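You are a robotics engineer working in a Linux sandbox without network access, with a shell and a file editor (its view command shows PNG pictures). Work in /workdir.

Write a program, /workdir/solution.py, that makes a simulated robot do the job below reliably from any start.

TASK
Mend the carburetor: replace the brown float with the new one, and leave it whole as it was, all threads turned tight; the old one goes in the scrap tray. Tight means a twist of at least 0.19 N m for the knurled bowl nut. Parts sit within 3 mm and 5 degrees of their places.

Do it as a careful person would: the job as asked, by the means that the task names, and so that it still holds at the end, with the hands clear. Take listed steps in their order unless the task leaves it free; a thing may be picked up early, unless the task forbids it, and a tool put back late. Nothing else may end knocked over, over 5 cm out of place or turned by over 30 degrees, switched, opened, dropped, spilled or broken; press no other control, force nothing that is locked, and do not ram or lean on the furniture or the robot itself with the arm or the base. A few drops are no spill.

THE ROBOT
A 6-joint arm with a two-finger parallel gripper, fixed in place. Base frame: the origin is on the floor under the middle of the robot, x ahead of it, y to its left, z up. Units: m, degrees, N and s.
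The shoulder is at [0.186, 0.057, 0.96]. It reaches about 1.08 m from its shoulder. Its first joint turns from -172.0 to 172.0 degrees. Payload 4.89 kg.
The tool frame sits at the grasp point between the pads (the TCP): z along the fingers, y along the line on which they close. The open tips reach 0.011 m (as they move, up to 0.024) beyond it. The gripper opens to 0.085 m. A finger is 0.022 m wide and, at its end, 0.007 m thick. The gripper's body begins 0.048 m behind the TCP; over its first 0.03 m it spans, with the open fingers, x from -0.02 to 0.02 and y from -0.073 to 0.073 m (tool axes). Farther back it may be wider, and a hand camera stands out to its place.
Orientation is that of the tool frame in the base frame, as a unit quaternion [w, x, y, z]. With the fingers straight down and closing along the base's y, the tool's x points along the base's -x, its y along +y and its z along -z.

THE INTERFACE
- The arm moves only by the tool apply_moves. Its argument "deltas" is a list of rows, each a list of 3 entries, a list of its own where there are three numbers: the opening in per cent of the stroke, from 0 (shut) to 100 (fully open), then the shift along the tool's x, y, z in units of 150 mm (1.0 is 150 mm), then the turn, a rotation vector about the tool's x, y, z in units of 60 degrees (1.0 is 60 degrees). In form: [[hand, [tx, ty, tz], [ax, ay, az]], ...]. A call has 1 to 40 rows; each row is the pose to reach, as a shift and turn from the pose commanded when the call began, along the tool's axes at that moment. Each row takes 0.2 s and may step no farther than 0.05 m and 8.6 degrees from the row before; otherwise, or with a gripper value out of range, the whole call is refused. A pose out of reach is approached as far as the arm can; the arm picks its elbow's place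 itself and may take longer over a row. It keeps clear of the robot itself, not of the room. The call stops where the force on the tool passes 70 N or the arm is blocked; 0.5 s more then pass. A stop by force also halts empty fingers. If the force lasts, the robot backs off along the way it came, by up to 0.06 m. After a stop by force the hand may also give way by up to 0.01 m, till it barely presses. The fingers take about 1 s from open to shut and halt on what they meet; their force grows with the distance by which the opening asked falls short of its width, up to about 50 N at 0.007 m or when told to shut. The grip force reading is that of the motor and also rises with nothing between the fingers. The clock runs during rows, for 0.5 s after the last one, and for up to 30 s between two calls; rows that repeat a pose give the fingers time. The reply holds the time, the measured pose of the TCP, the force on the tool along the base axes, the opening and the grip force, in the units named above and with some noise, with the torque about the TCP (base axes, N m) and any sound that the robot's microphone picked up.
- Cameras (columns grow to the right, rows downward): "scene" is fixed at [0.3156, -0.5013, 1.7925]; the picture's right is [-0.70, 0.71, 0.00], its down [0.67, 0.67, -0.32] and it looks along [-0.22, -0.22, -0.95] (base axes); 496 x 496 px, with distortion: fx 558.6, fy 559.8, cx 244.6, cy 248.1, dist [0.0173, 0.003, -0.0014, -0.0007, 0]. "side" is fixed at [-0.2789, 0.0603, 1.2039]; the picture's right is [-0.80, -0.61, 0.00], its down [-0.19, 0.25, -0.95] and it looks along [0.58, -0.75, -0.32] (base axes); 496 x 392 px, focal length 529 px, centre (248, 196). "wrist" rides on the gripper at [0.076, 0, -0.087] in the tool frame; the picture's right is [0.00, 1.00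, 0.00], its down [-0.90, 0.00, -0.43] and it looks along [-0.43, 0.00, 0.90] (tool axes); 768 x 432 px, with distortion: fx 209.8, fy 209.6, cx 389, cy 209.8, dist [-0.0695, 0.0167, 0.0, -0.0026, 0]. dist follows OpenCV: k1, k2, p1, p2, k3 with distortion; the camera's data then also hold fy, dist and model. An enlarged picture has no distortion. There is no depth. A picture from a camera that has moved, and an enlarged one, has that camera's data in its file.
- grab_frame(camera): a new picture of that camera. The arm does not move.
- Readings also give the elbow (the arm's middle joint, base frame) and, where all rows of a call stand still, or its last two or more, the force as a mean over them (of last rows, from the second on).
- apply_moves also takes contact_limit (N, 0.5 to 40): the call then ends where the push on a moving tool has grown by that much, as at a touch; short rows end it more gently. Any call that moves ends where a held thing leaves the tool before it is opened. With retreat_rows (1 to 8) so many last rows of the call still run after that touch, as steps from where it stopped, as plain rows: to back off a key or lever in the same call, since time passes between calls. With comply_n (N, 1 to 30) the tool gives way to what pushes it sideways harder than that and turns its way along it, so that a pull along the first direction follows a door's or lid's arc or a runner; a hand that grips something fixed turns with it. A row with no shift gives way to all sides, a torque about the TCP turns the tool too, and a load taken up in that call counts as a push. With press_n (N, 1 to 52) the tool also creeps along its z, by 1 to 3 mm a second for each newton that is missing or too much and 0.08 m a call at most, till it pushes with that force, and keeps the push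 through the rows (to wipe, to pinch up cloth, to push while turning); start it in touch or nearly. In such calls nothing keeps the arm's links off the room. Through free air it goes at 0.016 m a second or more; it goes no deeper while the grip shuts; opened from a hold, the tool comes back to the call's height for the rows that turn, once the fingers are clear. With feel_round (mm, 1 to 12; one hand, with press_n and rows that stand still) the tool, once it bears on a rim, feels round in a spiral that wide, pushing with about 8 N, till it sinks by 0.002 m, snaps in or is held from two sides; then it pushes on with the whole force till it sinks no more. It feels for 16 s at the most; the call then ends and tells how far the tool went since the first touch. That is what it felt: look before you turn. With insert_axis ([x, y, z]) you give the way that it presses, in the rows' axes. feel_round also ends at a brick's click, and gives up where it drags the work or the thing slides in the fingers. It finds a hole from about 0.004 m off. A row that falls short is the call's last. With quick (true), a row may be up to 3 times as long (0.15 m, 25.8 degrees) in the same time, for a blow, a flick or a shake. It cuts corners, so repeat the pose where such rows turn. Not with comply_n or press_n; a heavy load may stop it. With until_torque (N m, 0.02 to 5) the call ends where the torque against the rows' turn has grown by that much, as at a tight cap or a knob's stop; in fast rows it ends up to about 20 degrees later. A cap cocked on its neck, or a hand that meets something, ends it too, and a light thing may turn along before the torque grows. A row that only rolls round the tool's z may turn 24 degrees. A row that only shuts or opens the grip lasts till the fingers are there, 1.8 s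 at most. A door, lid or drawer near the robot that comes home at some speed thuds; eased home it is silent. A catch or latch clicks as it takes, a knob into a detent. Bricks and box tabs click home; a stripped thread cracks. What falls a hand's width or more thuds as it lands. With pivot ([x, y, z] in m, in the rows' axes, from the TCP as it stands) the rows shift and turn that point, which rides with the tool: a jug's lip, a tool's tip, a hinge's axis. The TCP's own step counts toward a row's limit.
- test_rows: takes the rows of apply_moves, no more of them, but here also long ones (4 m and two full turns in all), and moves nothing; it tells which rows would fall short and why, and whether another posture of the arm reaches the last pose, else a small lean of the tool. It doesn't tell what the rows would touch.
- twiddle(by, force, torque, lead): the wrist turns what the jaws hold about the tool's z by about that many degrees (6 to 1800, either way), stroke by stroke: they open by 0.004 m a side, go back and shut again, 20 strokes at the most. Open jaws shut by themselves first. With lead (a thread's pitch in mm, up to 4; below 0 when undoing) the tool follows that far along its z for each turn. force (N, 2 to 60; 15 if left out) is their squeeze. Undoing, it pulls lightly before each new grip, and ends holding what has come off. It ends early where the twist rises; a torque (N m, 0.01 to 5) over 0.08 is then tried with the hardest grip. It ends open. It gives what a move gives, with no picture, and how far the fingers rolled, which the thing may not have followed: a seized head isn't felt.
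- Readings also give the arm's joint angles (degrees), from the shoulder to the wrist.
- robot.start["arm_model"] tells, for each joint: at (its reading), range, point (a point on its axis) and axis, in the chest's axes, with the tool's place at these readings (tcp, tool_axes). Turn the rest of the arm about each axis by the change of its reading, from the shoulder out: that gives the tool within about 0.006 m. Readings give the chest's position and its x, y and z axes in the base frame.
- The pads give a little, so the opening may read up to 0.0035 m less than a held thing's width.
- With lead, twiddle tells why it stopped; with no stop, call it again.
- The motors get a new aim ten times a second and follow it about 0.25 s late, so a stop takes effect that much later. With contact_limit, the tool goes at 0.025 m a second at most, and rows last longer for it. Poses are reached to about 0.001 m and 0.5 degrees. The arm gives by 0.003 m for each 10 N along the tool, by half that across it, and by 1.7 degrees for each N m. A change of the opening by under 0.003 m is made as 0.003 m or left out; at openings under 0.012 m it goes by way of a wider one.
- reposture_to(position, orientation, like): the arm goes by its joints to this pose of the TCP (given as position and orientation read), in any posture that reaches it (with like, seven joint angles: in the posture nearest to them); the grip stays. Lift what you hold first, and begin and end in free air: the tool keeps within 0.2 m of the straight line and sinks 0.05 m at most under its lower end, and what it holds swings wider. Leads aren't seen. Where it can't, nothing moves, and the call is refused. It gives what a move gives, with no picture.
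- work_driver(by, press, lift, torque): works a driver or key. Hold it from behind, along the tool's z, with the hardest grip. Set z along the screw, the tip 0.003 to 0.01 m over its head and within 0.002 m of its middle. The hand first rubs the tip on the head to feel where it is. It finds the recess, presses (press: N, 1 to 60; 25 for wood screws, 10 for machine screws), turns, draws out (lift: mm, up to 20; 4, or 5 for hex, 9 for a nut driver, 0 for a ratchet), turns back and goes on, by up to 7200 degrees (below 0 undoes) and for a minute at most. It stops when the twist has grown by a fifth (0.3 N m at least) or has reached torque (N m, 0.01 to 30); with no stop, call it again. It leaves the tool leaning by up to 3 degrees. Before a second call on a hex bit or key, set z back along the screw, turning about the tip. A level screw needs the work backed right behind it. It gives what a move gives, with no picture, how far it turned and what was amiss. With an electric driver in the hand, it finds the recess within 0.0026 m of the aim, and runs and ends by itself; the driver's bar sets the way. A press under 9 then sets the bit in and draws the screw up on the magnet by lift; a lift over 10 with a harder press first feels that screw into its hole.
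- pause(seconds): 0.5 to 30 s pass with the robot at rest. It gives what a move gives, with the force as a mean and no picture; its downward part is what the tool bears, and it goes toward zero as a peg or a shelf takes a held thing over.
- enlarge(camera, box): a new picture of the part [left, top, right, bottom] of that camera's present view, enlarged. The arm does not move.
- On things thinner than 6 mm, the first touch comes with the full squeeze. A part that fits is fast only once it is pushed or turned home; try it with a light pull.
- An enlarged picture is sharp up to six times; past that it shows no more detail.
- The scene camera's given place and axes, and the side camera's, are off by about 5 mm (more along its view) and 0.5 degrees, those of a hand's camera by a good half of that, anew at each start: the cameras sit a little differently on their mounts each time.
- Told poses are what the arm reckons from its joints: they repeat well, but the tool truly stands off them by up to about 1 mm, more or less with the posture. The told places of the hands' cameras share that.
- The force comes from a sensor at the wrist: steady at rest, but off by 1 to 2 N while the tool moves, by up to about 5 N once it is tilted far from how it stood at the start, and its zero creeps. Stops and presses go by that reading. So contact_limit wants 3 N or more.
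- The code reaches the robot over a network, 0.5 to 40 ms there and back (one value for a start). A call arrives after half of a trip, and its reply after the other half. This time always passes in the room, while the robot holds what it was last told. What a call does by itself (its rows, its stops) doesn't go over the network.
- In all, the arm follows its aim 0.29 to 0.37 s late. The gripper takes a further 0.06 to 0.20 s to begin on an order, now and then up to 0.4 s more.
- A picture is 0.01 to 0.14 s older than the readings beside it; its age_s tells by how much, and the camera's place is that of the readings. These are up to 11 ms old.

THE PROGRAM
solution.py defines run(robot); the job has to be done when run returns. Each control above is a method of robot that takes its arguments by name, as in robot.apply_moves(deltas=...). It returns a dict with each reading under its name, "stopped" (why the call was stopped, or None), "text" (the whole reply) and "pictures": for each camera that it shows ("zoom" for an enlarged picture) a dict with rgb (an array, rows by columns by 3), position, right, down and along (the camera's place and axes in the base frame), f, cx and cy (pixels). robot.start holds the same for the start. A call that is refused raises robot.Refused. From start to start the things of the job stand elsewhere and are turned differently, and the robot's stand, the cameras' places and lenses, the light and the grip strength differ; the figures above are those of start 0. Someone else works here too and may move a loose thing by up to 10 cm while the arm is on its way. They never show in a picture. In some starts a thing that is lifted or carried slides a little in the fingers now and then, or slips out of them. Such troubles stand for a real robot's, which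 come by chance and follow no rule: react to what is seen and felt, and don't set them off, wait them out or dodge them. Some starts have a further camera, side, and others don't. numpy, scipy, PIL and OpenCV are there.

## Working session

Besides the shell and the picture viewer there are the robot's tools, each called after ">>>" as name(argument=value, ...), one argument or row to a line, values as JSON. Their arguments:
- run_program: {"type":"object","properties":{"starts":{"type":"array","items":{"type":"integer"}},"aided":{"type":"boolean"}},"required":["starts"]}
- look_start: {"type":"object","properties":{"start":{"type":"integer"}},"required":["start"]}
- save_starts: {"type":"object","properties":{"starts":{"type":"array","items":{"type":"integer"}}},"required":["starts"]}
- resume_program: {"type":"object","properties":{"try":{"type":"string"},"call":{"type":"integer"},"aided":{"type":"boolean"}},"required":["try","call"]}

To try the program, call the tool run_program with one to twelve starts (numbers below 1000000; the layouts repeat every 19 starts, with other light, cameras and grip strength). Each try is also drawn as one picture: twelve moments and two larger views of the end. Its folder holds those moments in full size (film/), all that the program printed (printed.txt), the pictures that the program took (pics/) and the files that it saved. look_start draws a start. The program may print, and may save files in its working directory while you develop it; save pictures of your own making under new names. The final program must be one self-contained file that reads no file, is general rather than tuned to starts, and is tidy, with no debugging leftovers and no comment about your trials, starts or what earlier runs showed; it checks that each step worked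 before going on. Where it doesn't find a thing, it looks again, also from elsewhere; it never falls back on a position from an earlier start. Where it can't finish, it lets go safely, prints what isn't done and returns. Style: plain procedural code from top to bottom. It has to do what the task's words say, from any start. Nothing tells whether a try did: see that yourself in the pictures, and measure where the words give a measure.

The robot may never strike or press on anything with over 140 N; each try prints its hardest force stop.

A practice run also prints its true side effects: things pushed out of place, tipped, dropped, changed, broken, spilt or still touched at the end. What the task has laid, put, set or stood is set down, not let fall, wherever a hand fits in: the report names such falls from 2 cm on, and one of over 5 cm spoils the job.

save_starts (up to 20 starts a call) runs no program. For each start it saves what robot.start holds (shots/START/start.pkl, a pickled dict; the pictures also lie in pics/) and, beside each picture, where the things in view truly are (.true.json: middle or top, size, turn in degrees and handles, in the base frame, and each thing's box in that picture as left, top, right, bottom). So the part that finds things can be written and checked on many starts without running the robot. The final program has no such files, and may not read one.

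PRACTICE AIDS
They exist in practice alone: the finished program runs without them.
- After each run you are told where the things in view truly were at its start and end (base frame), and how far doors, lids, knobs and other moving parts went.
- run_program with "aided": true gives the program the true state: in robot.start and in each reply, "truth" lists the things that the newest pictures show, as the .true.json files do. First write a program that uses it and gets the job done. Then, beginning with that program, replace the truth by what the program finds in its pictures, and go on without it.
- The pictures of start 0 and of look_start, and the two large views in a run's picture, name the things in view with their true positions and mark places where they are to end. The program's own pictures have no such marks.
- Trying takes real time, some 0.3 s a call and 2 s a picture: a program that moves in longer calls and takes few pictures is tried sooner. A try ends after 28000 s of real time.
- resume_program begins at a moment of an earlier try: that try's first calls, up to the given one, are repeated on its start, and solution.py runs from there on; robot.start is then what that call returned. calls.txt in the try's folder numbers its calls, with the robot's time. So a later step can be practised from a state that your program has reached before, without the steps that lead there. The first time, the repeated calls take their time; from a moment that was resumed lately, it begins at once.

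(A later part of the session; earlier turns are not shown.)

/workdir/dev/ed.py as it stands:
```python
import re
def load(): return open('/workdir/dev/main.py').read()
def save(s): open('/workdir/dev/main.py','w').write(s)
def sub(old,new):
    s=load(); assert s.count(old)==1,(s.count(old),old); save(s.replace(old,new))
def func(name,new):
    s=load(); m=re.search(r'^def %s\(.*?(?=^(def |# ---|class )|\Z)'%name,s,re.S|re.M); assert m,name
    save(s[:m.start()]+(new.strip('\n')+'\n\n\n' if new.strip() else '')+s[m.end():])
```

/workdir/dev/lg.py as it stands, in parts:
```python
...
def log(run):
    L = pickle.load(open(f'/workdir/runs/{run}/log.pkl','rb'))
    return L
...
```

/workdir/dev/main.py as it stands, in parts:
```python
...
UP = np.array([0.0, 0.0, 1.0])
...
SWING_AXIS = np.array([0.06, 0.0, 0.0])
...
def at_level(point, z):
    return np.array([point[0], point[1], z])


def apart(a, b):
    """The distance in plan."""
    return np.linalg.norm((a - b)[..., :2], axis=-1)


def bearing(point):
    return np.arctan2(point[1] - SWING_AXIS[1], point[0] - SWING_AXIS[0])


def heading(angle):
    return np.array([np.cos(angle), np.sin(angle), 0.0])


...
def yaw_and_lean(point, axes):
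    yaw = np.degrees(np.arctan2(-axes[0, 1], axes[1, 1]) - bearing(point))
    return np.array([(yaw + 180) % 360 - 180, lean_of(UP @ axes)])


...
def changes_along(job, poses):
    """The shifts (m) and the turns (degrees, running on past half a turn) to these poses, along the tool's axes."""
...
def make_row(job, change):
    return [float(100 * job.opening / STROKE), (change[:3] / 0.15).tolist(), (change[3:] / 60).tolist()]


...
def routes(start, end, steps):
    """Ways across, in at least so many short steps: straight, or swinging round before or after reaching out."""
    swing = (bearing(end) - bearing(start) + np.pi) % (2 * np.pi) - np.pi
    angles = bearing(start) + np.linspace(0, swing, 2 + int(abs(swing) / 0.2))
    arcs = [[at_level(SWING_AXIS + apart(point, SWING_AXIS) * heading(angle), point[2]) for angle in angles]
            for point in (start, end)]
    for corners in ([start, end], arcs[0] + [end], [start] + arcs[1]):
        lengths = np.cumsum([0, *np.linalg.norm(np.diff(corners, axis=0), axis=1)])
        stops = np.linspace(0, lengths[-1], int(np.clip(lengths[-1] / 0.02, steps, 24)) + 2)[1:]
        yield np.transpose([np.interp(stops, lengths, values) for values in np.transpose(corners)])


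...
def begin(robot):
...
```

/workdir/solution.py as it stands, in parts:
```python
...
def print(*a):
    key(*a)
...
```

```bash
cd /workdir; cp dev/main.py solution.py; head -32 runs/034_start76/out.txt | cut -c1-200; python - <<'E'
import sys, glob, os; sys.path.insert(0,'/workdir/dev')
from lg import log
from main import *
import pickle
np.set_printoptions(precision=3,suppress=True)
e=log('034_start76')[0]; print(e['p'], yaw_and_lean(e['p'],e['R']))
print(len(glob.glob('/workdir/shots/*/start.pkl')))
for f in sorted(glob.glob('/workdir/shots/*/start.pkl'),key=lambda f:int(f.split('/')[-2]))[:0]:
    s=pickle.load(open(f,'rb')); print(f.split('/')[-2], s['position'], s.get('joint angles'))
s=pickle.load(open(glob.glob('/workdir/shots/*/start.pkl')[0],'rb')); print(list(s))
E
```

```text
[0 0] > find_carburetor
[1 0]   grab_frame scene pic 0
[2 0]   enlarge scene pic 1
[2 0]   fit q 0.74 [-24.2, -722.0, 804.4]
[2 0]   fit q 0.74 [-24.2, -722.0, 804.4]
[2 0] < find_carburetor  deck [-24.2, -722.0, 804.4] DECKERR [-4.2, 3.0, -3.6] mount [0.0, 0.0, 0.0, 0.0, 0.0, 0.0]
[2 0] > approach_carburetor
[3 0]   test_rows would fall short: row 1, 2, 3, 4, 5, 6, 7, 8, 9, 10, 11, 12, 13, 14, 15, 16, 17, 18, 19, 20, 21, 22, 23, 24 (row 1: the arm would meet the robot's bod
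[4 0]   test_rows would fall short: row 1, 2, 3, 4, 5, 6, 7, 8, 9, 10, 11, 12, 13, 14, 15, 16, 17, 18, 19, 20, 21, 22, 23, 24, 25, 26, 27, 28, 29 (row 1: the arm would 
[5 0]   test_rows would fall short: row 1, 2, 3, 4, 5, 6, 7, 8, 9, 10, 11, 12, 13, 14, 15, 16, 17, 18, 19, 20, 21, 22, 23, 24, 25, 26, 27, 28, 29 (row 1: the arm would 
[6 0]   test_rows would fall short: row 1, 2, 3, 4, 5, 6, 7, 8, 9, 10, 11, 12, 13, 14, 15, 16, 17, 18, 19, 20, 21, 22, 23, 24, 25, 26, 27, 28, 29 (row 1: the arm would 
[7 0]   test_rows would fall short: row 1, 2, 3, 4, 5, 6, 7, 8, 9, 10, 11, 12, 13, 14, 15, 16, 17, 18, 19, 20, 21, 22, 23, 24, 25, 26, 27, 28, 29 (row 1: the arm would 
[8 0]   test_rows would fall short: row 1, 2, 3, 4, 5, 6, 7, 8, 9, 10, 11, 12, 13, 14, 15, 16, 17, 18, 19, 20, 21, 22, 23, 24, 25, 26, 27, 28, 29 (row 1: the arm would 
[9 0]   test_rows would fall short: row 1, 2, 3, 4, 5, 6, 7, 8, 9, 10, 11, 12, 13, 14, 15, 16, 17, 18, 19, 20 (row 1: the arm would meet the robot's body; short by 0.01
[10 0]   test_rows would fall short: row 1, 2, 3, 4, 5, 6, 7, 8, 9, 10, 11, 12, 13, 14, 15, 16, 17, 18, 19, 20, 21, 22, 23, 24, 25, 26, 27 (row 1: the arm would meet the
[11 0]   test_rows would fall short: row 1, 2, 3, 4, 5, 6, 7, 8, 9, 10, 11, 12, 13, 14, 15, 16, 17, 18, 19, 20, 21, 22, 23, 24 (row 1: the arm would meet the robot's bod
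[12 0]   test_rows would fall short: row 1, 2, 3, 4, 5, 6, 7, 8, 9, 10, 11, 12, 13, 14, 15, 16, 17, 18, 19, 20, 21, 22, 23, 24, 25, 26, 27, 28, 29 (row 1: the arm would 
[13 0]   test_rows would fall short: row 1, 2, 3, 4, 5, 6, 7, 8, 9, 10, 11, 12, 13, 14, 15, 16, 17, 18, 19, 20, 21, 22, 23, 24, 25, 26, 27, 28, 29 (row 1: the arm would 
[14 0]   test_rows would fall short: row 1, 2, 3, 4, 5, 6, 7, 8, 9, 10, 11, 12, 13, 14, 15, 16, 17, 18, 19, 20, 21, 22, 23, 24, 25, 26, 27, 28, 29 (row 1: the arm would 
[15 0]   test_rows would fall short: row 1, 2, 3, 4, 5, 6, 7, 8, 9, 10, 11, 12, 13, 14, 15, 16, 17, 18, 19, 20, 21, 22, 23, 24, 25, 26, 27, 28, 29 (row 1: the arm would 
[16 0]   test_rows would fall short: row 1, 2, 3, 4, 5, 6, 7, 8, 9, 10, 11, 12, 13, 14, 15, 16, 17, 18, 19, 20, 21, 22, 23, 24, 25, 26, 27, 28, 29 (row 1: the arm would 
[17 0]   test_rows would fall short: row 1, 2, 3, 4, 5, 6, 7, 8, 9, 10, 11, 12, 13, 14, 15, 16, 17, 18, 19, 20, 21, 22, 23, 24, 25, 26, 27, 28, 29 (row 1: the arm would 
[18 0]   test_rows would fall short: row 1, 2, 3, 4, 5, 6, 7, 8, 9, 10, 11, 12, 13, 14, 15, 16, 17, 18, 19, 20 (row 1: the arm would meet the robot's body; short by 0.01
[19 0]   test_rows would fall short: row 1, 2, 3, 4, 5, 6, 7, 8, 9, 10, 11, 12, 13, 14, 15, 16, 17, 18, 19, 20 (row 1: the arm would meet the robot's body; short by 0.01
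[20 0]   test_rows would fall short: row 1, 2, 3, 4, 5, 6, 7, 8, 9, 10, 11, 12, 13, 14, 15, 16, 17, 18, 19, 20 (row 1: the arm would meet the robot's body; short by 0.01
[21 0]   test_rows would fall short: row 1, 2, 3, 4, 5, 6, 7, 8, 9, 10, 11, 12, 13, 14, 15, 16, 17, 18, 19, 20, 21, 22 (row 1: the arm would meet the robot's body; short
[22 0]   test_rows would fall short: row 1, 2, 3, 4, 5, 6, 7, 8, 9, 10, 11, 12, 13, 14, 15, 16, 17, 18, 19, 20, 21, 22, 23, 24, 25, 26, 27, 28, 29 (row 1: the arm would 
[23 0]   test_rows would fall short: row 1, 2, 3, 4, 5, 6, 7, 8, 9, 10, 11, 12, 13, 14, 15, 16, 17, 18, 19, 20, 21, 22, 23, 24, 25, 26, 27 (row 1: the arm would meet the
[23 0] KEY Stopped: the wrist camera does not see the carburetor. Not done: open the carburetor, scrap the brown float, fit the new float, close the carburetor, tighten the bowl nut.
[23 0] > withdraw
[24 3.4]   apply_moves {} 2 position: [-0.3882, -0.6716, 1.1245]; wrist_force: [0.2, 0.1, 0.0]; mean force: [0.07, -0.1, 0.04]; moment: [-0.02, 0.03, -0.01]; finger_gap: 0.0851; gripper_force: 0.0
[25 3.4]   test_rows would fall short: row 1, 2, 3, 4, 5, 6, 7, 8, 9, 10, 11, 12, 13, 14, 15, 16, 17, 18, 19, 20, 21, 22, 23, 24 (row 1: the arm would meet the robot's bod
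[-0.388 -0.671  1.125] [123.733  -0.   ]
19
['stopped', 'text', 'clock', 'position', 'orientation', 'wrist_force', 'moment', 'finger_gap', 'gripper_force', 'joint angles', 'elbow', 'chest position', 'chest axes', 'pictures', 'arm_model']
```

View /workdir/runs/034_start76/film/00_0s.png

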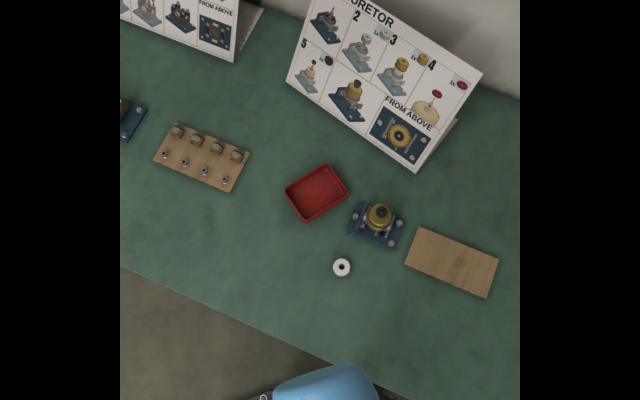

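```bash
cd /workdir; python - <<'E'
import sys, glob, os, json; sys.path.insert(0,'/workdir/dev')
from main import *
seen={}
for d in sorted(glob.glob('/workdir/runs/*')):
    f=d+'/pics/000_wrist.json'
    if not os.path.exists(f): continue
    j=json.load(open(f)); s=int(d.split('start')[-1])
    p=np.array(j['position'])+[0.076,0,-0.087]
    seen[s]=p
by={}
for s,p in sorted(seen.items()): by.setdefault(s%19,[]).append('%d:(%.0f° r%.2f z%.2f)'%(s,np.degrees(bearing(p)),apart(p,SWING_AXIS),p[2]))
for k in sorted(by): print(k,' '.join(by[k]))
E
cat dev/main.py > solution.py; cat >> solution.py <<'E'


def run(robot):
    job = begin(robot); p = job.place; b = bearing(p); r = apart(p, SWING_AXIS)
    print(robot.start['joint angles'], robot.start['elbow'])
    def test(poses):
        return robot.test_rows(deltas=[make_row(job, c) for c in changes_along(job, poses)[1:]])['text']
    for name, d in (('stay', 0 * UP), ('out', heading(b)), ('in', -heading(b)), ('up', UP), ('down', -UP), ('left', heading(b + 1.57)), ('right', heading(b - 1.57))):
        print(name, [test([(p + k * d, job.axes)])[:95].replace("would fall short: row 1 (row 1: the arm would meet the robot's", '') for k in (0.02, 0.06, 0.12)])
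    for dz in (0.1, 0, -0.1):
        line = []
        for out in (0, 0.03, 0.06, 0.09, 0.12, 0.15, 0.2):
            q = p + out * heading(b) + dz * UP
            way = [(q, job.axes)] + [(at_level(SWING_AXIS + (r + out) * heading(a), q[2]), job.axes) for a in np.linspace(b, -1.6, 12)[1:]]
            t = test(way); line.append('ok' if 'short by' not in t else t[18:30])
        print(dz, line)
E
```

```text
0 0:(-49° r0.47 z1.14) 19:(-55° r0.58 z1.12) 38:(-59° r0.43 z1.06) 57:(-71° r0.50 z1.15) 76:(-124° r0.81 z1.12) 95:(-60° r0.46 z1.13) 114:(-120° r0.80 z1.13)
1 1:(-1° r0.58 z1.10) 20:(-38° r0.40 z1.04) 39:(-2° r0.50 z1.08) 58:(-4° r0.50 z1.04) 115:(-32° r0.51 z1.08)
2 2:(-52° r0.57 z1.14) 21:(36° r0.41 z1.14) 40:(8° r0.56 z1.09) 59:(-8° r0.50 z1.07) 116:(-30° r0.40 z1.05)
3 3:(-9° r0.50 z1.08) 22:(-52° r0.56 z1.08) 117:(-21° r0.58 z1.07)
4 4:(-40° r0.39 z1.10) 23:(-11° r0.50 z1.14) 118:(-47° r0.47 z1.12)
5 5:(-28° r0.40 z1.09) 24:(-34° r0.58 z1.08) 43:(32° r0.59 z1.11) 100:(-10° r0.37 z1.06)
6 6:(-125° r0.81 z1.15) 25:(-100° r0.57 z1.10) 44:(-83° r0.60 z1.09) 101:(-105° r0.79 z1.04)
7 7:(-106° r0.79 z1.08) 26:(-57° r0.58 z1.09) 45:(-122° r0.81 z1.15) 102:(-80° r0.43 z1.13)
8 8:(8° r0.49 z1.07) 27:(-28° r0.39 z1.05) 103:(-48° r0.40 z1.14)
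9 9:(-17° r0.50 z1.13) 28:(47° r0.56 z1.12) 47:(-28° r0.40 z1.05) 104:(11° r0.54 z1.08)
10 10:(-1° r0.50 z1.11) 29:(-43° r0.53 z1.13) 48:(8° r0.59 z1.13) 105:(25° r0.40 z1.11)
11 11:(-38° r0.53 z1.10) 30:(2° r0.49 z1.08) 49:(47° r0.43 z1.08) 106:(-44° r0.45 z1.08)
12 12:(-22° r0.50 z1.12) 31:(23° r0.45 z1.14) 50:(-47° r0.41 z1.05) 107:(-48° r0.50 z1.14)
13 13:(41° r0.43 z1.09) 32:(-51° r0.46 z1.09) 51:(-9° r0.46 z1.04) 108:(-7° r0.50 z1.07)
14 14:(-121° r0.80 z1.15) 33:(-78° r0.57 z1.09) 52:(-116° r0.80 z1.15) 109:(-78° r0.47 z1.12)
15 15:(-57° r0.51 z1.09) 34:(24° r0.50 z1.04) 53:(36° r0.57 z1.05) 110:(38° r0.47 z1.14)
16 16:(7° r0.50 z1.11) 35:(-46° r0.44 z1.05) 54:(-59° r0.41 z1.06) 111:(38° r0.51 z1.14)
17 17:(22° r0.53 z1.12) 36:(-3° r0.50 z1.13) 55:(-45° r0.40 z1.13) 112:(-5° r0.50 z1.10)
18 18:(-34° r0.59 z1.04) 37:(-53° r0.41 z1.04) 56:(14° r0.57 z1.12) 113:(-3° r0.50 z1.11)
```

>>> run_program(
  starts=[76],
  aided=true,
)

```text
start 76: the program ran to its end; ended at 0 s after 42 calls; force stops 0; side effects: none; picture: runs/035_start76/film.png
truly, at the start (base frame, m): new float middle [0.015, -0.598, 0.75], turned 4.0 degrees; float bowl middle [-0.02, -0.725, 0.826], turned 180.0 degrees; knurled bowl nut middle [-0.02, -0.725, 0.854], turned 180.0 degrees; scrap tray top [0.142, -0.739, 0.744], turned 57.0 degrees; carburetor parts board middle [-0.215, -0.715, 0.752], turned 180.0 degrees
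truly, at the end (base frame, m): new float middle [0.015, -0.598, 0.75], turned 4.0 degrees; float bowl middle [-0.02, -0.725, 0.826], turned 180.0 degrees; knurled bowl nut middle [-0.02, -0.725, 0.854], turned 180.0 degrees; scrap tray top [0.142, -0.739, 0.744], turned 57.0 degrees; carburetor parts board middle [-0.215, -0.715, 0.752], turned 180.0 degrees
[-133.3, 50.8, 0.0, 18.7, 69.5, 90.0, -133.3] [-0.1609, -0.2439, 1.2289]
stay ['every row is in reach', 'every row is in reach', 'every row is in reach']
out ['would fall short: row 1 (row 1: joint 3 at its end (1 is at the shoulder); short by 0.006 m and', 'would fall short: row 1 (row 1: joint 3 at its end (1 is at the shoulder); short by 0.046 m and', 'would fall short: row 1 (row 1: joint 3 at its end (1 is at the shoulder); short by 0.106 m and']
in [' body; short by 0.02 m and 0.0 de', ' body; short by 0.06 m and 0.0 de', ' body; short by 0.12 m and 0.0 de']
up ['every row is in reach', 'would fall short: row 1 (row 1: joint 3 at its end (1 is at the shoulder); short by 0.036 m and', 'would fall short: row 1 (row 1: joint 3 at its end (1 is at the shoulder); short by 0.096 m and']
down [' body; short by 0.02 m and 0.0 de', ' body; short by 0.06 m and 0.0 de', ' body; short by 0.12 m and 0.0 de']
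left ['every row is in reach', 'every row is in reach', 'every row is in reach']
right ['every row is in reach', 'every row is in reach', 'every row is in reach']
0.1 ['row 1, 2, 3,', 'row 1, 2, 3,', 'row 1, 2, 3,', 'row 1, 2, 3,', 'row 1, 2, 3,', 'row 1, 2, 3,', 'row 1, 2, 3,']
0 ['ok', 'row 1, 2, 3,', 'row 1, 2, 3,', 'row 1, 2, 3,', 'row 1, 2, 3,', 'row 1, 2, 3,', 'row 1, 2, 3,']
-0.1 ['row 1, 2, 3,', 'row 1, 2, 3,', 'ok', 'row 1, 2, 3,', 'row 1, 2, 3,', 'row 1, 2, 3,', 'row 1, 2, 3,']
```

```bash
cd /workdir; cp dev/main.py solution.py
```

```text
(no output)
```

```bash
cd /workdir; python - <<'E'
import sys; sys.path.insert(0,'dev')
from ed import *
sub("np.linspace(0, swing, 2 + int(abs(swing) / 0.2))","np.linspace(0, swing, 100)")
E
python -c "
print([19*k+r for k in range(11,16) for r in (0,6,7,14)]); print([19*k+r for k in range(16,21) for r in (0,6,7,14)]); print([19*k+r for k in range(21,26) for r in (0,6,7,14)])"
```

```text
[209, 215, 216, 223, 228, 234, 235, 242, 247, 253, 254, 261, 266, 272, 273, 280, 285, 291, 292, 299]
[304, 310, 311, 318, 323, 329, 330, 337, 342, 348, 349, 356, 361, 367, 368, 375, 380, 386, 387, 394]
[399, 405, 406, 413, 418, 424, 425, 432, 437, 443, 444, 451, 456, 462, 463, 470, 475, 481, 482, 489]
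```

>>> save_starts(
  starts=[209,215,216,223,228,234,235,242,247,253,254,261,266,272,273,280,285,291,292,299],
)

```text
shots/209: start.pkl, pics/000_scene.true.json, pics/000_wrist.true.json, pics/000_side.true.json
shots/215: start.pkl, pics/000_scene.true.json, pics/000_wrist.true.json, pics/000_side.true.json
shots/216: start.pkl, pics/000_scene.true.json, pics/000_wrist.true.json, pics/000_side.true.json
shots/223: start.pkl, pics/000_scene.true.json, pics/000_wrist.true.json, pics/000_side.true.json
shots/228: start.pkl, pics/000_scene.true.json, pics/000_wrist.true.json, pics/000_side.true.json
shots/234: start.pkl, pics/000_scene.true.json, pics/000_wrist.true.json, pics/000_side.true.json
shots/235: start.pkl, pics/000_scene.true.json, pics/000_wrist.true.json, pics/000_side.true.json
shots/242: start.pkl, pics/000_scene.true.json, pics/000_wrist.true.json, pics/000_side.true.json
shots/247: start.pkl, pics/000_scene.true.json, pics/000_wrist.true.json, pics/000_side.true.json
shots/253: start.pkl, pics/000_scene.true.json, pics/000_wrist.true.json, pics/000_side.true.json
shots/254: start.pkl, pics/000_scene.true.json, pics/000_wrist.true.json, pics/000_side.true.json
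shots/261: start.pkl, pics/000_scene.true.json, pics/000_wrist.true.json, pics/000_side.true.json
shots/266: start.pkl, pics/000_scene.true.json, pics/000_wrist.true.json, pics/000_side.true.json
shots/272: start.pkl, pics/000_scene.true.json, pics/000_wrist.true.json, pics/000_side.true.json
shots/273: start.pkl, pics/000_scene.true.json, pics/000_wrist.true.json, pics/000_side.true.json
shots/280: start.pkl, pics/000_scene.true.json, pics/000_wrist.true.json, pics/000_side.true.json
shots/285: start.pkl, pics/000_scene.true.json, pics/000_wrist.true.json, pics/000_side.true.json
shots/291: start.pkl, pics/000_scene.true.json, pics/000_wrist.true.json, pics/000_side.true.json
shots/292: start.pkl, pics/000_scene.true.json, pics/000_wrist.true.json, pics/000_side.true.json
shots/299: start.pkl, pics/000_scene.true.json, pics/000_wrist.true.json, pics/000_side.true.json
```

>>> save_starts(
  starts=[304,310,311,318,323,329,330,337,342,348,349,356,361,367,368,375,380,386,387,394],
)

```text
shots/304: start.pkl, pics/000_scene.true.json, pics/000_wrist.true.json, pics/000_side.true.json
shots/310: start.pkl, pics/000_scene.true.json, pics/000_wrist.true.json, pics/000_side.true.json
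shots/311: start.pkl, pics/000_scene.true.json, pics/000_wrist.true.json, pics/000_side.true.json
shots/318: start.pkl, pics/000_scene.true.json, pics/000_wrist.true.json, pics/000_side.true.json
shots/323: start.pkl, pics/000_scene.true.json, pics/000_wrist.true.json, pics/000_side.true.json
shots/329: start.pkl, pics/000_scene.true.json, pics/000_wrist.true.json, pics/000_side.true.json
shots/330: start.pkl, pics/000_scene.true.json, pics/000_wrist.true.json, pics/000_side.true.json
shots/337: start.pkl, pics/000_scene.true.json, pics/000_wrist.true.json, pics/000_side.true.json
shots/342: start.pkl, pics/000_scene.true.json, pics/000_wrist.true.json, pics/000_side.true.json
shots/348: start.pkl, pics/000_scene.true.json, pics/000_wrist.true.json, pics/000_side.true.json
shots/349: start.pkl, pics/000_scene.true.json, pics/000_wrist.true.json, pics/000_side.true.json
shots/356: start.pkl, pics/000_scene.true.json, pics/000_wrist.true.json, pics/000_side.true.json
shots/361: start.pkl, pics/000_scene.true.json, pics/000_wrist.true.json, pics/000_side.true.json
shots/367: start.pkl, pics/000_scene.true.json, pics/000_wrist.true.json, pics/000_side.true.json
shots/368: start.pkl, pics/000_scene.true.json, pics/000_wrist.true.json, pics/000_side.true.json
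shots/375: start.pkl, pics/000_scene.true.json, pics/000_wrist.true.json, pics/000_side.true.json
shots/380: start.pkl, pics/000_scene.true.json, pics/000_wrist.true.json, pics/000_side.true.json
shots/386: start.pkl, pics/000_scene.true.json, pics/000_wrist.true.json, pics/000_side.true.json
shots/387: start.pkl, pics/000_scene.true.json, pics/000_wrist.true.json, pics/000_side.true.json
shots/394: start.pkl, pics/000_scene.true.json, pics/000_wrist.true.json, pics/000_side.true.json
```

>>> save_starts(
  starts=[399,405,406,413,418,424,425,432,437,443,444,451,456,462,463,470,475,481,482,489],
)

```text
shots/399: start.pkl, pics/000_scene.true.json, pics/000_wrist.true.json, pics/000_side.true.json
shots/405: start.pkl, pics/000_scene.true.json, pics/000_wrist.true.json, pics/000_side.true.json
shots/406: start.pkl, pics/000_scene.true.json, pics/000_wrist.true.json, pics/000_side.true.json
shots/413: start.pkl, pics/000_scene.true.json, pics/000_wrist.true.json, pics/000_side.true.json
shots/418: start.pkl, pics/000_scene.true.json, pics/000_wrist.true.json, pics/000_side.true.json
shots/424: start.pkl, pics/000_scene.true.json, pics/000_wrist.true.json, pics/000_side.true.json
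shots/425: start.pkl, pics/000_scene.true.json, pics/000_wrist.true.json, pics/000_side.true.json
shots/432: start.pkl, pics/000_scene.true.json, pics/000_wrist.true.json, pics/000_side.true.json
shots/437: start.pkl, pics/000_scene.true.json, pics/000_wrist.true.json, pics/000_side.true.json
shots/443: start.pkl, pics/000_scene.true.json, pics/000_wrist.true.json, pics/000_side.true.json
shots/444: start.pkl, pics/000_scene.true.json, pics/000_wrist.true.json, pics/000_side.true.json
shots/451: start.pkl, pics/000_scene.true.json, pics/000_wrist.true.json, pics/000_side.true.json
shots/456: start.pkl, pics/000_scene.true.json, pics/000_wrist.true.json, pics/000_side.true.json
shots/462: start.pkl, pics/000_scene.true.json, pics/000_wrist.true.json, pics/000_side.true.json
shots/463: start.pkl, pics/000_scene.true.json, pics/000_wrist.true.json, pics/000_side.true.json
shots/470: start.pkl, pics/000_scene.true.json, pics/000_wrist.true.json, pics/000_side.true.json
shots/475: start.pkl, pics/000_scene.true.json, pics/000_wrist.true.json, pics/000_side.true.json
shots/481: start.pkl, pics/000_scene.true.json, pics/000_wrist.true.json, pics/000_side.true.json
shots/482: start.pkl, pics/000_scene.true.json, pics/000_wrist.true.json, pics/000_side.true.json
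shots/489: start.pkl, pics/000_scene.true.json, pics/000_wrist.true.json, pics/000_side.true.json
```

```bash
cd /workdir; ls; ls dev; wc -l dev/main.py solution.py; diff dev/main.py solution.py
```

```text
dev
pics
runs
shots
solution.py
start0
base.py
cols.py
core.py
dims.py
dims2.py
dims3.py
e1.py
e10.py
e11.py
e12.py
e2.py
e3.py
e4.py
e5.py
e6.py
e7.py
e8.py
e9.py
ed.py
h1.py
h2.py
h3.py
h4.py
lay.py
lg.py
main.py
main_v1.py
main_v2.py
main_v3.py
main_v4.py
main_v5.py
mont.py
near.sh
off1.py
off2.py
off3.py
off4.py
off5.py
off6.py
off7.py
slides.py
t4.py
tints.py
u.py
wrap.py
  1278 dev/main.py
  1278 solution.py
  2556 total
653c653
<     angles = bearing(start) + np.linspace(0, swing, 100)
---
>     angles = bearing(start) + np.linspace(0, swing, 2 + int(abs(swing) / 0.2))
```

```bash
cd /workdir; sed -n 1,420p dev/main.py
```

```text
"""Replace the brown float of a carburetor with the new one.

The nut, the washer and the bowl are taken off and parked on the bench, the brown float is set in
the scrap tray, and the new float, the bowl, the washer and the nut go on again. All of these parts
are round: each is found by its colour and measured by fitting its rims to an enlarged picture.
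A part's place is the middle of its foot; the carburetor's is the middle of the deck that bears the bowl.
"""
import itertools
from types import SimpleNamespace

import cv2
import numpy as np
from scipy.spatial.transform import Rotation

MM = 0.001
UP = np.array([0.0, 0.0, 1.0])

# Colours: the lowest and the highest greenness, warmth and lightness, against those of the bench.
BENCH = ((-0.08, -0.28, -9), (0.15, 0.3, 9))
BRASS = ((-0.06, 0.5, -9), (0.25, 2.0, 9))
BROWN = ((-0.33, 0.55, -9), (-0.02, 1.6, 0.7))
RED = ((-2.0, 0.5, -9), (-0.35, 3.0, 9))
BLACK = ((-0.33, -0.2, -9), (-0.09, 0.4, -0.15))
WHITE = ((-0.3, -0.15, 0.1), (-0.09, 0.38, 9))

# Half sections in mm: radius, and height over the part's foot.
NUT = [(3.2, 0), (7.4, 0), (7.4, 5.8), (11.7, 5.8), (12.37, 6.25), (12.37, 14.3), (11.9, 15), (3.25, 14.75)]
WASHER = [(3.38, 0.28), (9.03, 0.28), (9.03, 2.79), (3.38, 2.79)]
BOWL = [(24, 0), (26.55, 0), (26.55, 2), (25.4, 3.4), (25.4, 28.3), (22.5, 32), (6.5, 31.9), (5.45, 36.3),
        (3.5, 36.4), (3.5, 30), (21.5, 30), (24, 27.5)]
FLOAT = [(6.63, 0), (18, 0), (20.1, 2), (20.1, 18), (18.05, 20.1), (7.5, 20.2), (6.63, 19)]
BODY = [(0, -6), (28.5, -6), (28.5, -1.4), (27.5, -0.5), (27.5, 0), (3, 0), (3, 49), (2.05, 50.4), (0, 50.4)]

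DECK_HEIGHT = 0.068         # over the bench
NUT_HOME = 0.039            # the foot of the tight nut, over the deck
NUT_TOP = 0.054             # over the deck
TRAVEL_HEIGHT = 0.102       # of the TCP, over the deck
LOOSE_HEIGHT = 0.034        # what the loose things on the bench stand at the most
TRAY_RIM, TRAY_FLOOR, TRAY_WALL = 0.030, 0.004, 0.007
TRAY_SIZE = np.array([0.13, 0.10])
TIGHT, AIMED_TWIST = 0.19, 0.30     # N m
TIPPED = 7                  # degrees of tilt
THIN = 0.006                # a lower part is taken with the fingertips on the ground

STROKE = 0.085
WRIST_LENGTH = 0.242        # from the TCP back to the arm's wrist
SWING_AXIS = np.array([0.06, 0.0, 0.0])
LEANS = (0, 6, 12, 18, 24, 30, -6, -12, -18, -24)
CELL, CELLS = 0.003, 321    # the map of the bench round the carburetor


class Stuck(Exception):
    """The job cannot go on."""


# ---------------------------------------------------------------- geometry

def unit(vector):
    return vector / np.linalg.norm(vector, axis=-1, keepdims=True)


def turn(rotation_vector):
    return Rotation.from_rotvec(rotation_vector).as_matrix()


def at_level(point, z):
    return np.array([point[0], point[1], z])


def apart(a, b):
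    """The distance in plan."""
    return np.linalg.norm((a - b)[..., :2], axis=-1)


def bearing(point):
    return np.arctan2(point[1] - SWING_AXIS[1], point[0] - SWING_AXIS[0])


def heading(angle):
    return np.array([np.cos(angle), np.sin(angle), 0.0])


def tool_axes(point, yaw=0.0, lean=0.0):
    """Fingers down over a point, the camera toward the robot; then leant outward and turned (degrees)."""
    leant = turn([0, -np.radians(lean), 0]) @ np.diag([-1.0, 1.0, -1.0])
    return turn(UP * (bearing(point) + np.radians(yaw))) @ leant


def lean_of(upward):
    """The hand's lean at which this direction of the tool frame points up."""
    return np.degrees(np.arctan2(-upward[0], -upward[2]))


def yaw_and_lean(point, axes):
    yaw = np.degrees(np.arctan2(-axes[0, 1], axes[1, 1]) - bearing(point))
    return np.array([(yaw + 180) % 360 - 180, lean_of(UP @ axes)])


def frame_of(axis):
    """Three axes as columns, the given one last."""
    x = unit(np.cross(np.eye(3)[np.argmin(abs(axis))], axis))
    return np.stack([x, np.cross(axis, x), axis], 1)


def circle(count):
    angles = np.linspace(0, 2 * np.pi, count, endpoint=False)
    return np.stack([np.cos(angles), np.sin(angles), 0 * angles], 1)


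def hand_boxes(gap):
    """Opposite corners, in the tool frame, of boxes that enclose the gripper at this opening."""
    half = gap / 2
    tip = np.interp(gap, [0.025, 0.04, 0.052, 0.066, 0.085], [0.024, 0.0228, 0.021, 0.018, 0.011])
    boxes = [((-0.038, -0.038, -0.15), (0.038, 0.038, -0.072)), ((-0.02, -0.045, -0.08), (0.02, 0.045, -0.046))]
    for side in (-1, 1):
        boxes += [((-0.0115, side * (half - 0.0003), tip - 0.04), (0.0115, side * (half + 0.007), tip + 0.0005)),
                  ((-0.011, side * half, tip - 0.04), (0.011, side * (half + 0.015), tip - 0.005)),
                  ((-0.015, side * half, -0.05), (0.015, side * (half + 0.03), tip - 0.034)),
                  ((-0.02, side * (half - 0.001), -0.08), (0.02, side * (0.058 + 0.4 * half), tip - 0.05))]
    return boxes


# ---------------------------------------------------------------- pictures

def make_view(picture):
    """A picture with its camera; `free` marks the pixels that the hand does not cover."""
    free = np.zeros(picture['rgb'].shape[:2], np.uint8)
    free[3:-3, 3:-3] = 1
    return dict(rgb=picture['rgb'], free=free, edges={}, origin=np.array(picture['position'], float),
                axes=np.array([picture['right'], picture['down'], picture['along']], float),
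                focal=np.array([picture['f'], picture.get('fy', picture['f'])], float),
                centre=np.array([picture['cx'], picture['cy']], float),
                distortion=np.array(picture.get('dist', np.zeros(5)), float))


def remounted(view, error):
    """The view with its camera shifted and turned along its own axes."""
    return dict(view, origin=view['origin'] + error[:3] @ view['axes'], axes=turn(error[3:]) @ view['axes'])


def project(view, points):
    local = (points - view['origin']) @ view['axes'].T
    depth = np.maximum(local[..., 2], 0.005)
    x, y = local[..., 0] / depth, local[..., 1] / depth
    if view['distortion'].any():
        k1, k2, p1, p2, k3 = view['distortion']
        r2 = x * x + y * y
        radial = 1 + r2 * (k1 + r2 * (k2 + r2 * k3))
        x, y = (x * radial + 2 * p1 * x * y + p2 * (r2 + 2 * x * x),
                y * radial + 2 * p2 * x * y + p1 * (r2 + 2 * y * y))
    return np.clip(np.stack([x, y], -1) * view['focal'] + view['centre'], -20000, 20000)


def ray(view, pixel):
    flat = ((np.array(pixel) - view['centre']) / view['focal']).reshape(1, 1, 2)
    return unit(np.append(cv2.undistortPoints(flat, np.eye(3), view['distortion']), 1) @ view['axes'])


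def pixels_per_metre(view, point):
    return view['focal'][0] / np.linalg.norm(point - view['origin'])


def sample(image, pixels):
    flat = pixels.reshape(-1, pixels.shape[-2], 2).astype(np.float32)
    return cv2.remap(image, flat, None, cv2.INTER_LINEAR).reshape(pixels.shape[:-1] + image.shape[2:])


def read_picture(job, camera, picture):
    """A view with the camera's known error taken out and its colours measured against the bench."""
    view = make_view(picture)
    if camera == 'wrist':
        view = remounted(view, job.mount_error)
        for low, high in hand_boxes(job.gap):
            corners = job.place + np.array(list(itertools.product(*zip(low, high)))) @ job.axes.T
            cv2.fillConvexPoly(view['free'], cv2.convexHull(project(view, corners).astype(np.int32)), 0)
    logs = np.log(cv2.GaussianBlur(view['rgb'].astype(np.float32), (0, 0), 0.7) + 4)
    tints = logs @ np.float32([[-0.5, 1, 1 / 3], [1, 0, 1 / 3], [-0.5, -1, 1 / 3]])
    green = (tints[..., 0] > 0.09) & (abs(tints[..., 1] + 0.05) < 0.33)
    if green.mean() > 0.05:
        job.bench_tint[camera] = np.median(tints[green], 0)
    view['tints'] = tints - job.bench_tint.get(camera, np.float32([0.19, -0.05, 4.5]))
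    return view


def look(job, camera):
    return read_picture(job, camera, job.robot.grab_frame(camera=camera)['pictures'][camera])


def look_closely(job, camera, point, radius):
    """An enlarged view that takes in a ball round the point."""
    lens = job.lenses[camera]
    if camera == 'wrist':
        lens = dict(lens, origin=job.place + job.axes @ lens['origin'], axes=lens['axes'] @ job.axes.T)
    size = np.array(lens['rgb'].shape[1::-1])
    half = size * np.clip(radius * pixels_per_metre(lens, point) / size[1], 1 / 12, 1 / 4)
    middle = np.clip(project(lens, point), half, size - half)
    box = [int(edge) for edge in (*(middle - half), *(middle + half))]
    return read_picture(job, camera, job.robot.enlarge(camera=camera, box=box)['pictures']['zoom'])


def colour_mask(view, colour):
    low, high = colour
    return ((view['tints'] > low) & (view['tints'] < high)).all(2).astype(np.float32) * view['free']


# ---------------------------------------------------------------- fitting round shapes

def make_shape(sections, rims, walls=()):
    """A body of revolution: its solid on a 0.1 mm grid, and the edges that show in pictures.

    These are its circular rims and, where the sight grazes them, its cylindrical walls.
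    """
    solid = np.zeros((1500, 400), np.uint8)
    for section in sections:
        cv2.fillPoly(solid, [np.round(np.array(section) * 10 + [0, 750]).astype(np.int32)], 1)
    edges = []
    for radius, z in rims:
        ring = circle(int(24 + 3 * radius))
        edges.append([(ring * radius + UP * z) * MM, np.cross(UP, ring), 0 * ring])
    for radius, low, high in walls:
        ring = circle(72)
        edges += [[(ring * radius + UP * z) * MM, 0 * ring + UP, ring] for z in np.arange(low + 0.7, high, 1.4)]
    points, tangents, wall_normals = np.concatenate(edges, 1)
    return dict(solid=cv2.erode(solid, np.ones((5, 5), np.uint8)), points=points, tangents=tangents,
                wall_normals=wall_normals)


def visible_rims(shape, view, foot, axis):
    """The edge points that the camera sees, from the foot, and their normals in the picture."""
    frame = frame_of(axis)
    toward_eye = unit((view['origin'] - foot) @ frame - shape['points'])
    edge = abs((shape['wall_normals'] * toward_eye).sum(1)) < 0.044 * np.linalg.norm(toward_eye[:, :2], axis=1)
    sight = shape['points'][edge, None] + toward_eye[edge, None] * np.arange(0.4, 70, 0.8)[:, None] * MM
    cells = np.stack([np.hypot(sight[..., 0], sight[..., 1]) * 1e4, sight[..., 2] * 1e4 + 750], -1)
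    points, tangents = shape['points'][edge] @ frame.T, shape['tangents'][edge] @ frame.T
    pixels = project(view, foot + points)
    seen = ~sample(shape['solid'], cells).any(1) & (sample(view['free'], pixels) > 0)
    along = unit((project(view, foot + points + 0.1 * MM * tangents) - pixels)[seen])
    return points[seen], along @ [[0, 1], [-1, 0]]


def edge_strength(view, blur, pixels, normals):
    """The contrast across the given normals, in all colours together."""
    if blur not in view['edges']:
        image = cv2.GaussianBlur(np.log(view['rgb'].astype(np.float32) + 25), (0, 0), blur)
        gx, gy = (cv2.Sobel(image, cv2.CV_32F, *order) * (0.31 * blur) for order in ((1, 0), (0, 1)))
        view['edges'][blur] = np.dstack([(gx * gx).mean(2), (gx * gy).mean(2), (gy * gy).mean(2)])
    tensor, nx, ny = sample(view['edges'][blur], pixels), normals[..., 0], normals[..., 1]
    return np.sqrt(np.maximum(tensor[..., 0] * nx * nx + 2 * tensor[..., 1] * nx * ny + tensor[..., 2] * ny * ny, 0))


def nearest_edges(view, points, normals, width):
    """How far along its normal the likeliest edge lies from each point, and how clear that edge is."""
    steps = np.linspace(-width, width, 41)
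    across = normals[:, None] * steps[:, None] * pixels_per_metre(view, points.mean(0))
    strength = edge_strength(view, 1.5, project(view, points)[:, None] + across, normals[:, None])
    strength = cv2.GaussianBlur(strength.astype(np.float32), (3, 3), 0)
    inner = strength[:, 1:-1]
    peaks = (inner > strength[:, :-2]) & (inner >= strength[:, 2:])
    best = (peaks * inner / (inner + 0.1) * np.exp(-1.5 * (steps[1:-1] / width) ** 2)).argmax(1) + 1
    before, top, after = (strength[np.arange(len(points)), best + k] for k in (-1, 0, 1))
    fraction = np.clip((before - after) / (2 * (before - 2 * top + after) - 1e-9), -0.5, 0.5)
    return steps[best] + fraction * (steps[1] - steps[0]), peaks.any(1) * np.clip((top - 0.02) / 0.08, 0, 1)


def refine(shape, views, foot, axis, leeway):
    """Draw the rims onto the edges of the views.

    `leeway` tells how far the foot (3), the axis (3) and the camera's mount (6) may be expected to
    be off; zeros hold them. The quality is the share of the visible rims that lies on edges.
    """
    leeway = np.pad(leeway, (0, 12 - len(leeway)))
    loose, change = np.flatnonzero(leeway), np.zeros(12)
    for width in np.array([1.5] * (3 if leeway[3] else 1) + [1.0, 0.7, 0.5, 0.5]) * MM:
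        matrix, pull = np.eye(len(loose)), -change[loose] / leeway[loose]
        place, hits, count = foot + change[:3], 0.0, 0
        for given in views:
            view = remounted(given, change[6:])
            points, normals = visible_rims(shape, view, place, turn(change[3:6]) @ axis)
            if len(points) < 12:
                continue
            offsets, weights = nearest_edges(view, place + points, normals, width)
            hits, count = hits + weights[abs(offsets) < 0.25 * MM].sum(), count + len(points)
            pixels, slopes = project(view, place + points), []
            for step in 0.01 * np.diag(leeway)[loose]:
                moved = project(remounted(given, (change + step)[6:]), place + step[:3] + points @ turn(step[3:6]).T)
                slopes.append(100 * ((moved - pixels) * normals).sum(1))
            slopes = np.array(slopes) / pixels_per_metre(view, place + points.mean(0))
            weights = weights / (1 + (offsets / (0.3 * width)) ** 2) / (0.4 * MM) ** 2
            matrix += (slopes * weights) @ slopes.T
            pull += (slopes * weights) @ offsets
        change[loose] += np.linalg.solve(matrix, pull) * leeway[loose]
    return SimpleNamespace(foot=foot + change[:3], axis=turn(change[3:6]) @ axis, mount_error=change[6:],
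                           quality=hits / max(count, 40))


def try_places(shape, view, foot, axis, across, deep):
    """Up to three places, from a grid across and along the line of sight, at which the rims lie best on edges."""
    points, normals = visible_rims(shape, view, foot, axis)
    if len(points) < 12:
        return
    line = foot + points.mean(0) - view['origin']
    distance, step = np.linalg.norm(line), max(0.5 * MM, across / 10)
    sideways = np.arange(-across, across + step / 2, step)
    depths = np.linspace(-deep, deep, 2 * int(deep / (0.022 * distance)) + 1)
    grid = np.array(list(itertools.product(sideways, sideways, depths)))
    feet = foot + grid @ frame_of(unit(line)).T
    blur = max(1.5, round(0.5 * step * view['focal'][0] / distance))
    strength = edge_strength(view, blur, project(view, feet[:, None] + points[::2]), normals[::2])
    merit = (strength / (strength + 0.15)).mean(1)
    for _ in range(3):
        best = merit.argmax()
        yield SimpleNamespace(foot=feet[best], axis=axis, merit=merit[best])
        merit[np.linalg.norm((grid - grid[best]) * [1, 1, 0.2], axis=1) < 2.2 * step] = 0


def fit(shape, view, foot, across, deep, axis=UP):
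    """The best fit within `across` of the foot sideways and `deep` along the line of sight.

    A wide search is followed by a narrow one. An axis that is not plumb is fitted as well.
    """
    leeway = np.repeat([0.03 * np.linalg.norm(foot - view['origin']), 0.17 * (abs(axis[2]) < 0.999)], 3)
    fits = [refine(shape, [view], start.foot, axis, leeway)
            for start in try_places(shape, view, foot, axis, across, deep)]
    best = max(fits, key=lambda found: found.quality, default=SimpleNamespace(foot=foot, axis=axis, quality=0.0))
    return fit(shape, view, best.foot, 0.005, deep / 3, axis) if across > 0.009 else best


def along_sight(view, foot, middle, z):
    """Where the foot of a thing, seen with this foot and middle, is if it lies on level z."""
    line = middle - view['origin']
    return foot + line * (z - foot[2]) / line[2]


# ---------------------------------------------------------------- the parts

def make_part(name, colour, section, tilts, face, seat, hold, opening, squeeze):
    """`tilts` are those at which it can lie, in degrees. The rest is in mm: `face` is a ring on the part's
    top, `seat` the height over the deck at which it is set on the stud, `hold` that of the TCP over its
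    foot; the fingers go from `opening` to `squeeze` on it, and bear on its longest wall, about its waist."""
    radius, height = np.max(section, 0) * MM
    walls = [(r, low, high) for (r, low), (upper_r, high) in zip(section, section[1:]) if r == upper_r and high > low]
    _, low, high = max(walls, key=lambda wall: wall[2] - wall[1])
    return SimpleNamespace(name=name, colour=colour, shape=make_shape([section], section, walls), tilts=tilts,
                           hull=np.vstack([(circle(24) * r + UP * z) * MM for r, z in section]),
                           face=circle(36) * face[0] * MM + UP * face[1] * MM, radius=radius, height=height,
                           waist=(low + high) / 2 * MM, seat=seat * MM, hold=hold * MM, opening=opening * MM,
                           squeeze=squeeze * MM, place=None, axis=UP, failed_grips=[])


def make_parts():
    return (make_part('bowl nut', BLACK, NUT, (0, 20, 50, 90, 160, 180), (8, 15), 45, 28, 40, 20),
            make_part('sealing washer', RED, WASHER, (0, 25, 90), (6.5, 3), 36, 21.5, 28, 13.5),
            make_part('float bowl', BRASS, BOWL, (0, 15, 35, 90, 166, 180), (18, 32), 0, 31, 66, 47),
            make_part('brown float', BROWN, FLOAT, (0, 15, 35, 60, 90), (13, 20), 4, 28, 54, 36),
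            make_part('new float', WHITE, FLOAT, (0, 15, 35, 60, 90), (13, 20), 4, 28, 54, 36))


def make_carburetor():
    nut = [(radius, z + NUT_HOME / MM) for radius, z in NUT]
    return make_shape([nut, BOWL, BODY], nut[4:] + BOWL[1:6] + BODY[1:4] + BODY[7:8])


def tilt_of(axis):
    return np.degrees(np.arccos(np.clip(axis[2], -1, 1)))


def foot_height(part, tilt):
    """How high over the ground the part's foot is when it lies at this tilt."""
    return max(-(part.hull @ turn([0, np.radians(tilt), 0])[2]).min(), 0.0)


def ground_under(part):
    """The point of the ground under the part's middle."""
    return at_level(part.place + part.axis * part.height / 2, part.place[2] - foot_height(part, tilt_of(part.axis)))


def has_colour(view, part, foot, axis=UP):
    """Whether the part's colour shows on its top or, where it is tipped, round its waist."""
    ring = part.face if tilt_of(axis) < 45 else part.face * [1, 1, 0] + UP * part.waist
    pixels = project(view, foot + ring @ frame_of(axis).T)
    return sample(colour_mask(view, part.colour), pixels).sum() > 0.4 * max(sample(view['free'], pixels).sum(), 12)


def match_outline(view, likeness, part, ground, tilt, angle):
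    """Slide the outline of the part, lying tilted toward this angle, over a quarter-size map of its colour."""
    axis = turn(np.radians(tilt) * heading(np.radians(angle))) @ UP
    foot = at_level(ground - axis * part.waist, ground[2] + foot_height(part, tilt))
    pixels = project(view, foot + part.hull @ frame_of(axis).T) / 4
    corner = pixels.min(0)
    pattern = np.zeros(np.int32(pixels.max(0) - corner + 2)[::-1], np.float32)
    cv2.fillConvexPoly(pattern, cv2.convexHull(np.int32((pixels - corner) * 8)), 1, shift=3)
    merits = cv2.filter2D(likeness, -1, pattern, anchor=(0, 0), borderType=cv2.BORDER_CONSTANT)
    _, merit, _, best = cv2.minMaxLoc(merits)
    shift = 4 * (best - corner) / view['focal'] * ((foot - view['origin']) @ view['axes'][2])
    return SimpleNamespace(merit=merit, foot=foot + shift @ view['axes'][:2], axis=axis)


def likely_ways(view, likeness, part, ground, tilt):
    """A few different ways of lying at this tilt in which the part fills its outline and its rims meet edges."""
    step = 3 / max(np.sin(np.radians(tilt)), 0.001)
    ways = [match_outline(view, likeness, part, ground, tilt, angle) for angle in np.arange(0, 360, step)]
    least = 0.6 * max(way.merit for way in ways)
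    starts = [start for way in ways if way.merit > least
              for start in itertools.islice(try_places(part.shape, view, way.foot, way.axis, 0.003, 0), 1)]
    chosen = []
    for start in sorted(starts, key=lambda start: -start.merit):
        if all(start.axis @ other.axis < 0.995 for other in chosen):
            chosen.append(start)
    return chosen[:5 if tilt == 90 else 2]


def is_likely(job, view, part, found):
    """Whether a fit is the part: it must be the closer if it is tipped, or if the colour also shows round about."""
    middle, tipped = found.foot + found.axis * part.height / 2, abs(found.axis[2]) < 1
    halo = middle + circle(48) @ view['axes'] * (np.hypot(part.radius, part.height / 2) + 0.004)
    blend = 0 if on_stud(job, middle) else sample(colour_mask(view, part.colour), project(view, halo)).mean()
    close = found.quality > 0.45 + 0.08 * tipped + 0.15 * (blend > 0.15)
    return close and not (tipped and blend > 0.35) and has_colour(view, part, found.foot, found.axis)
```

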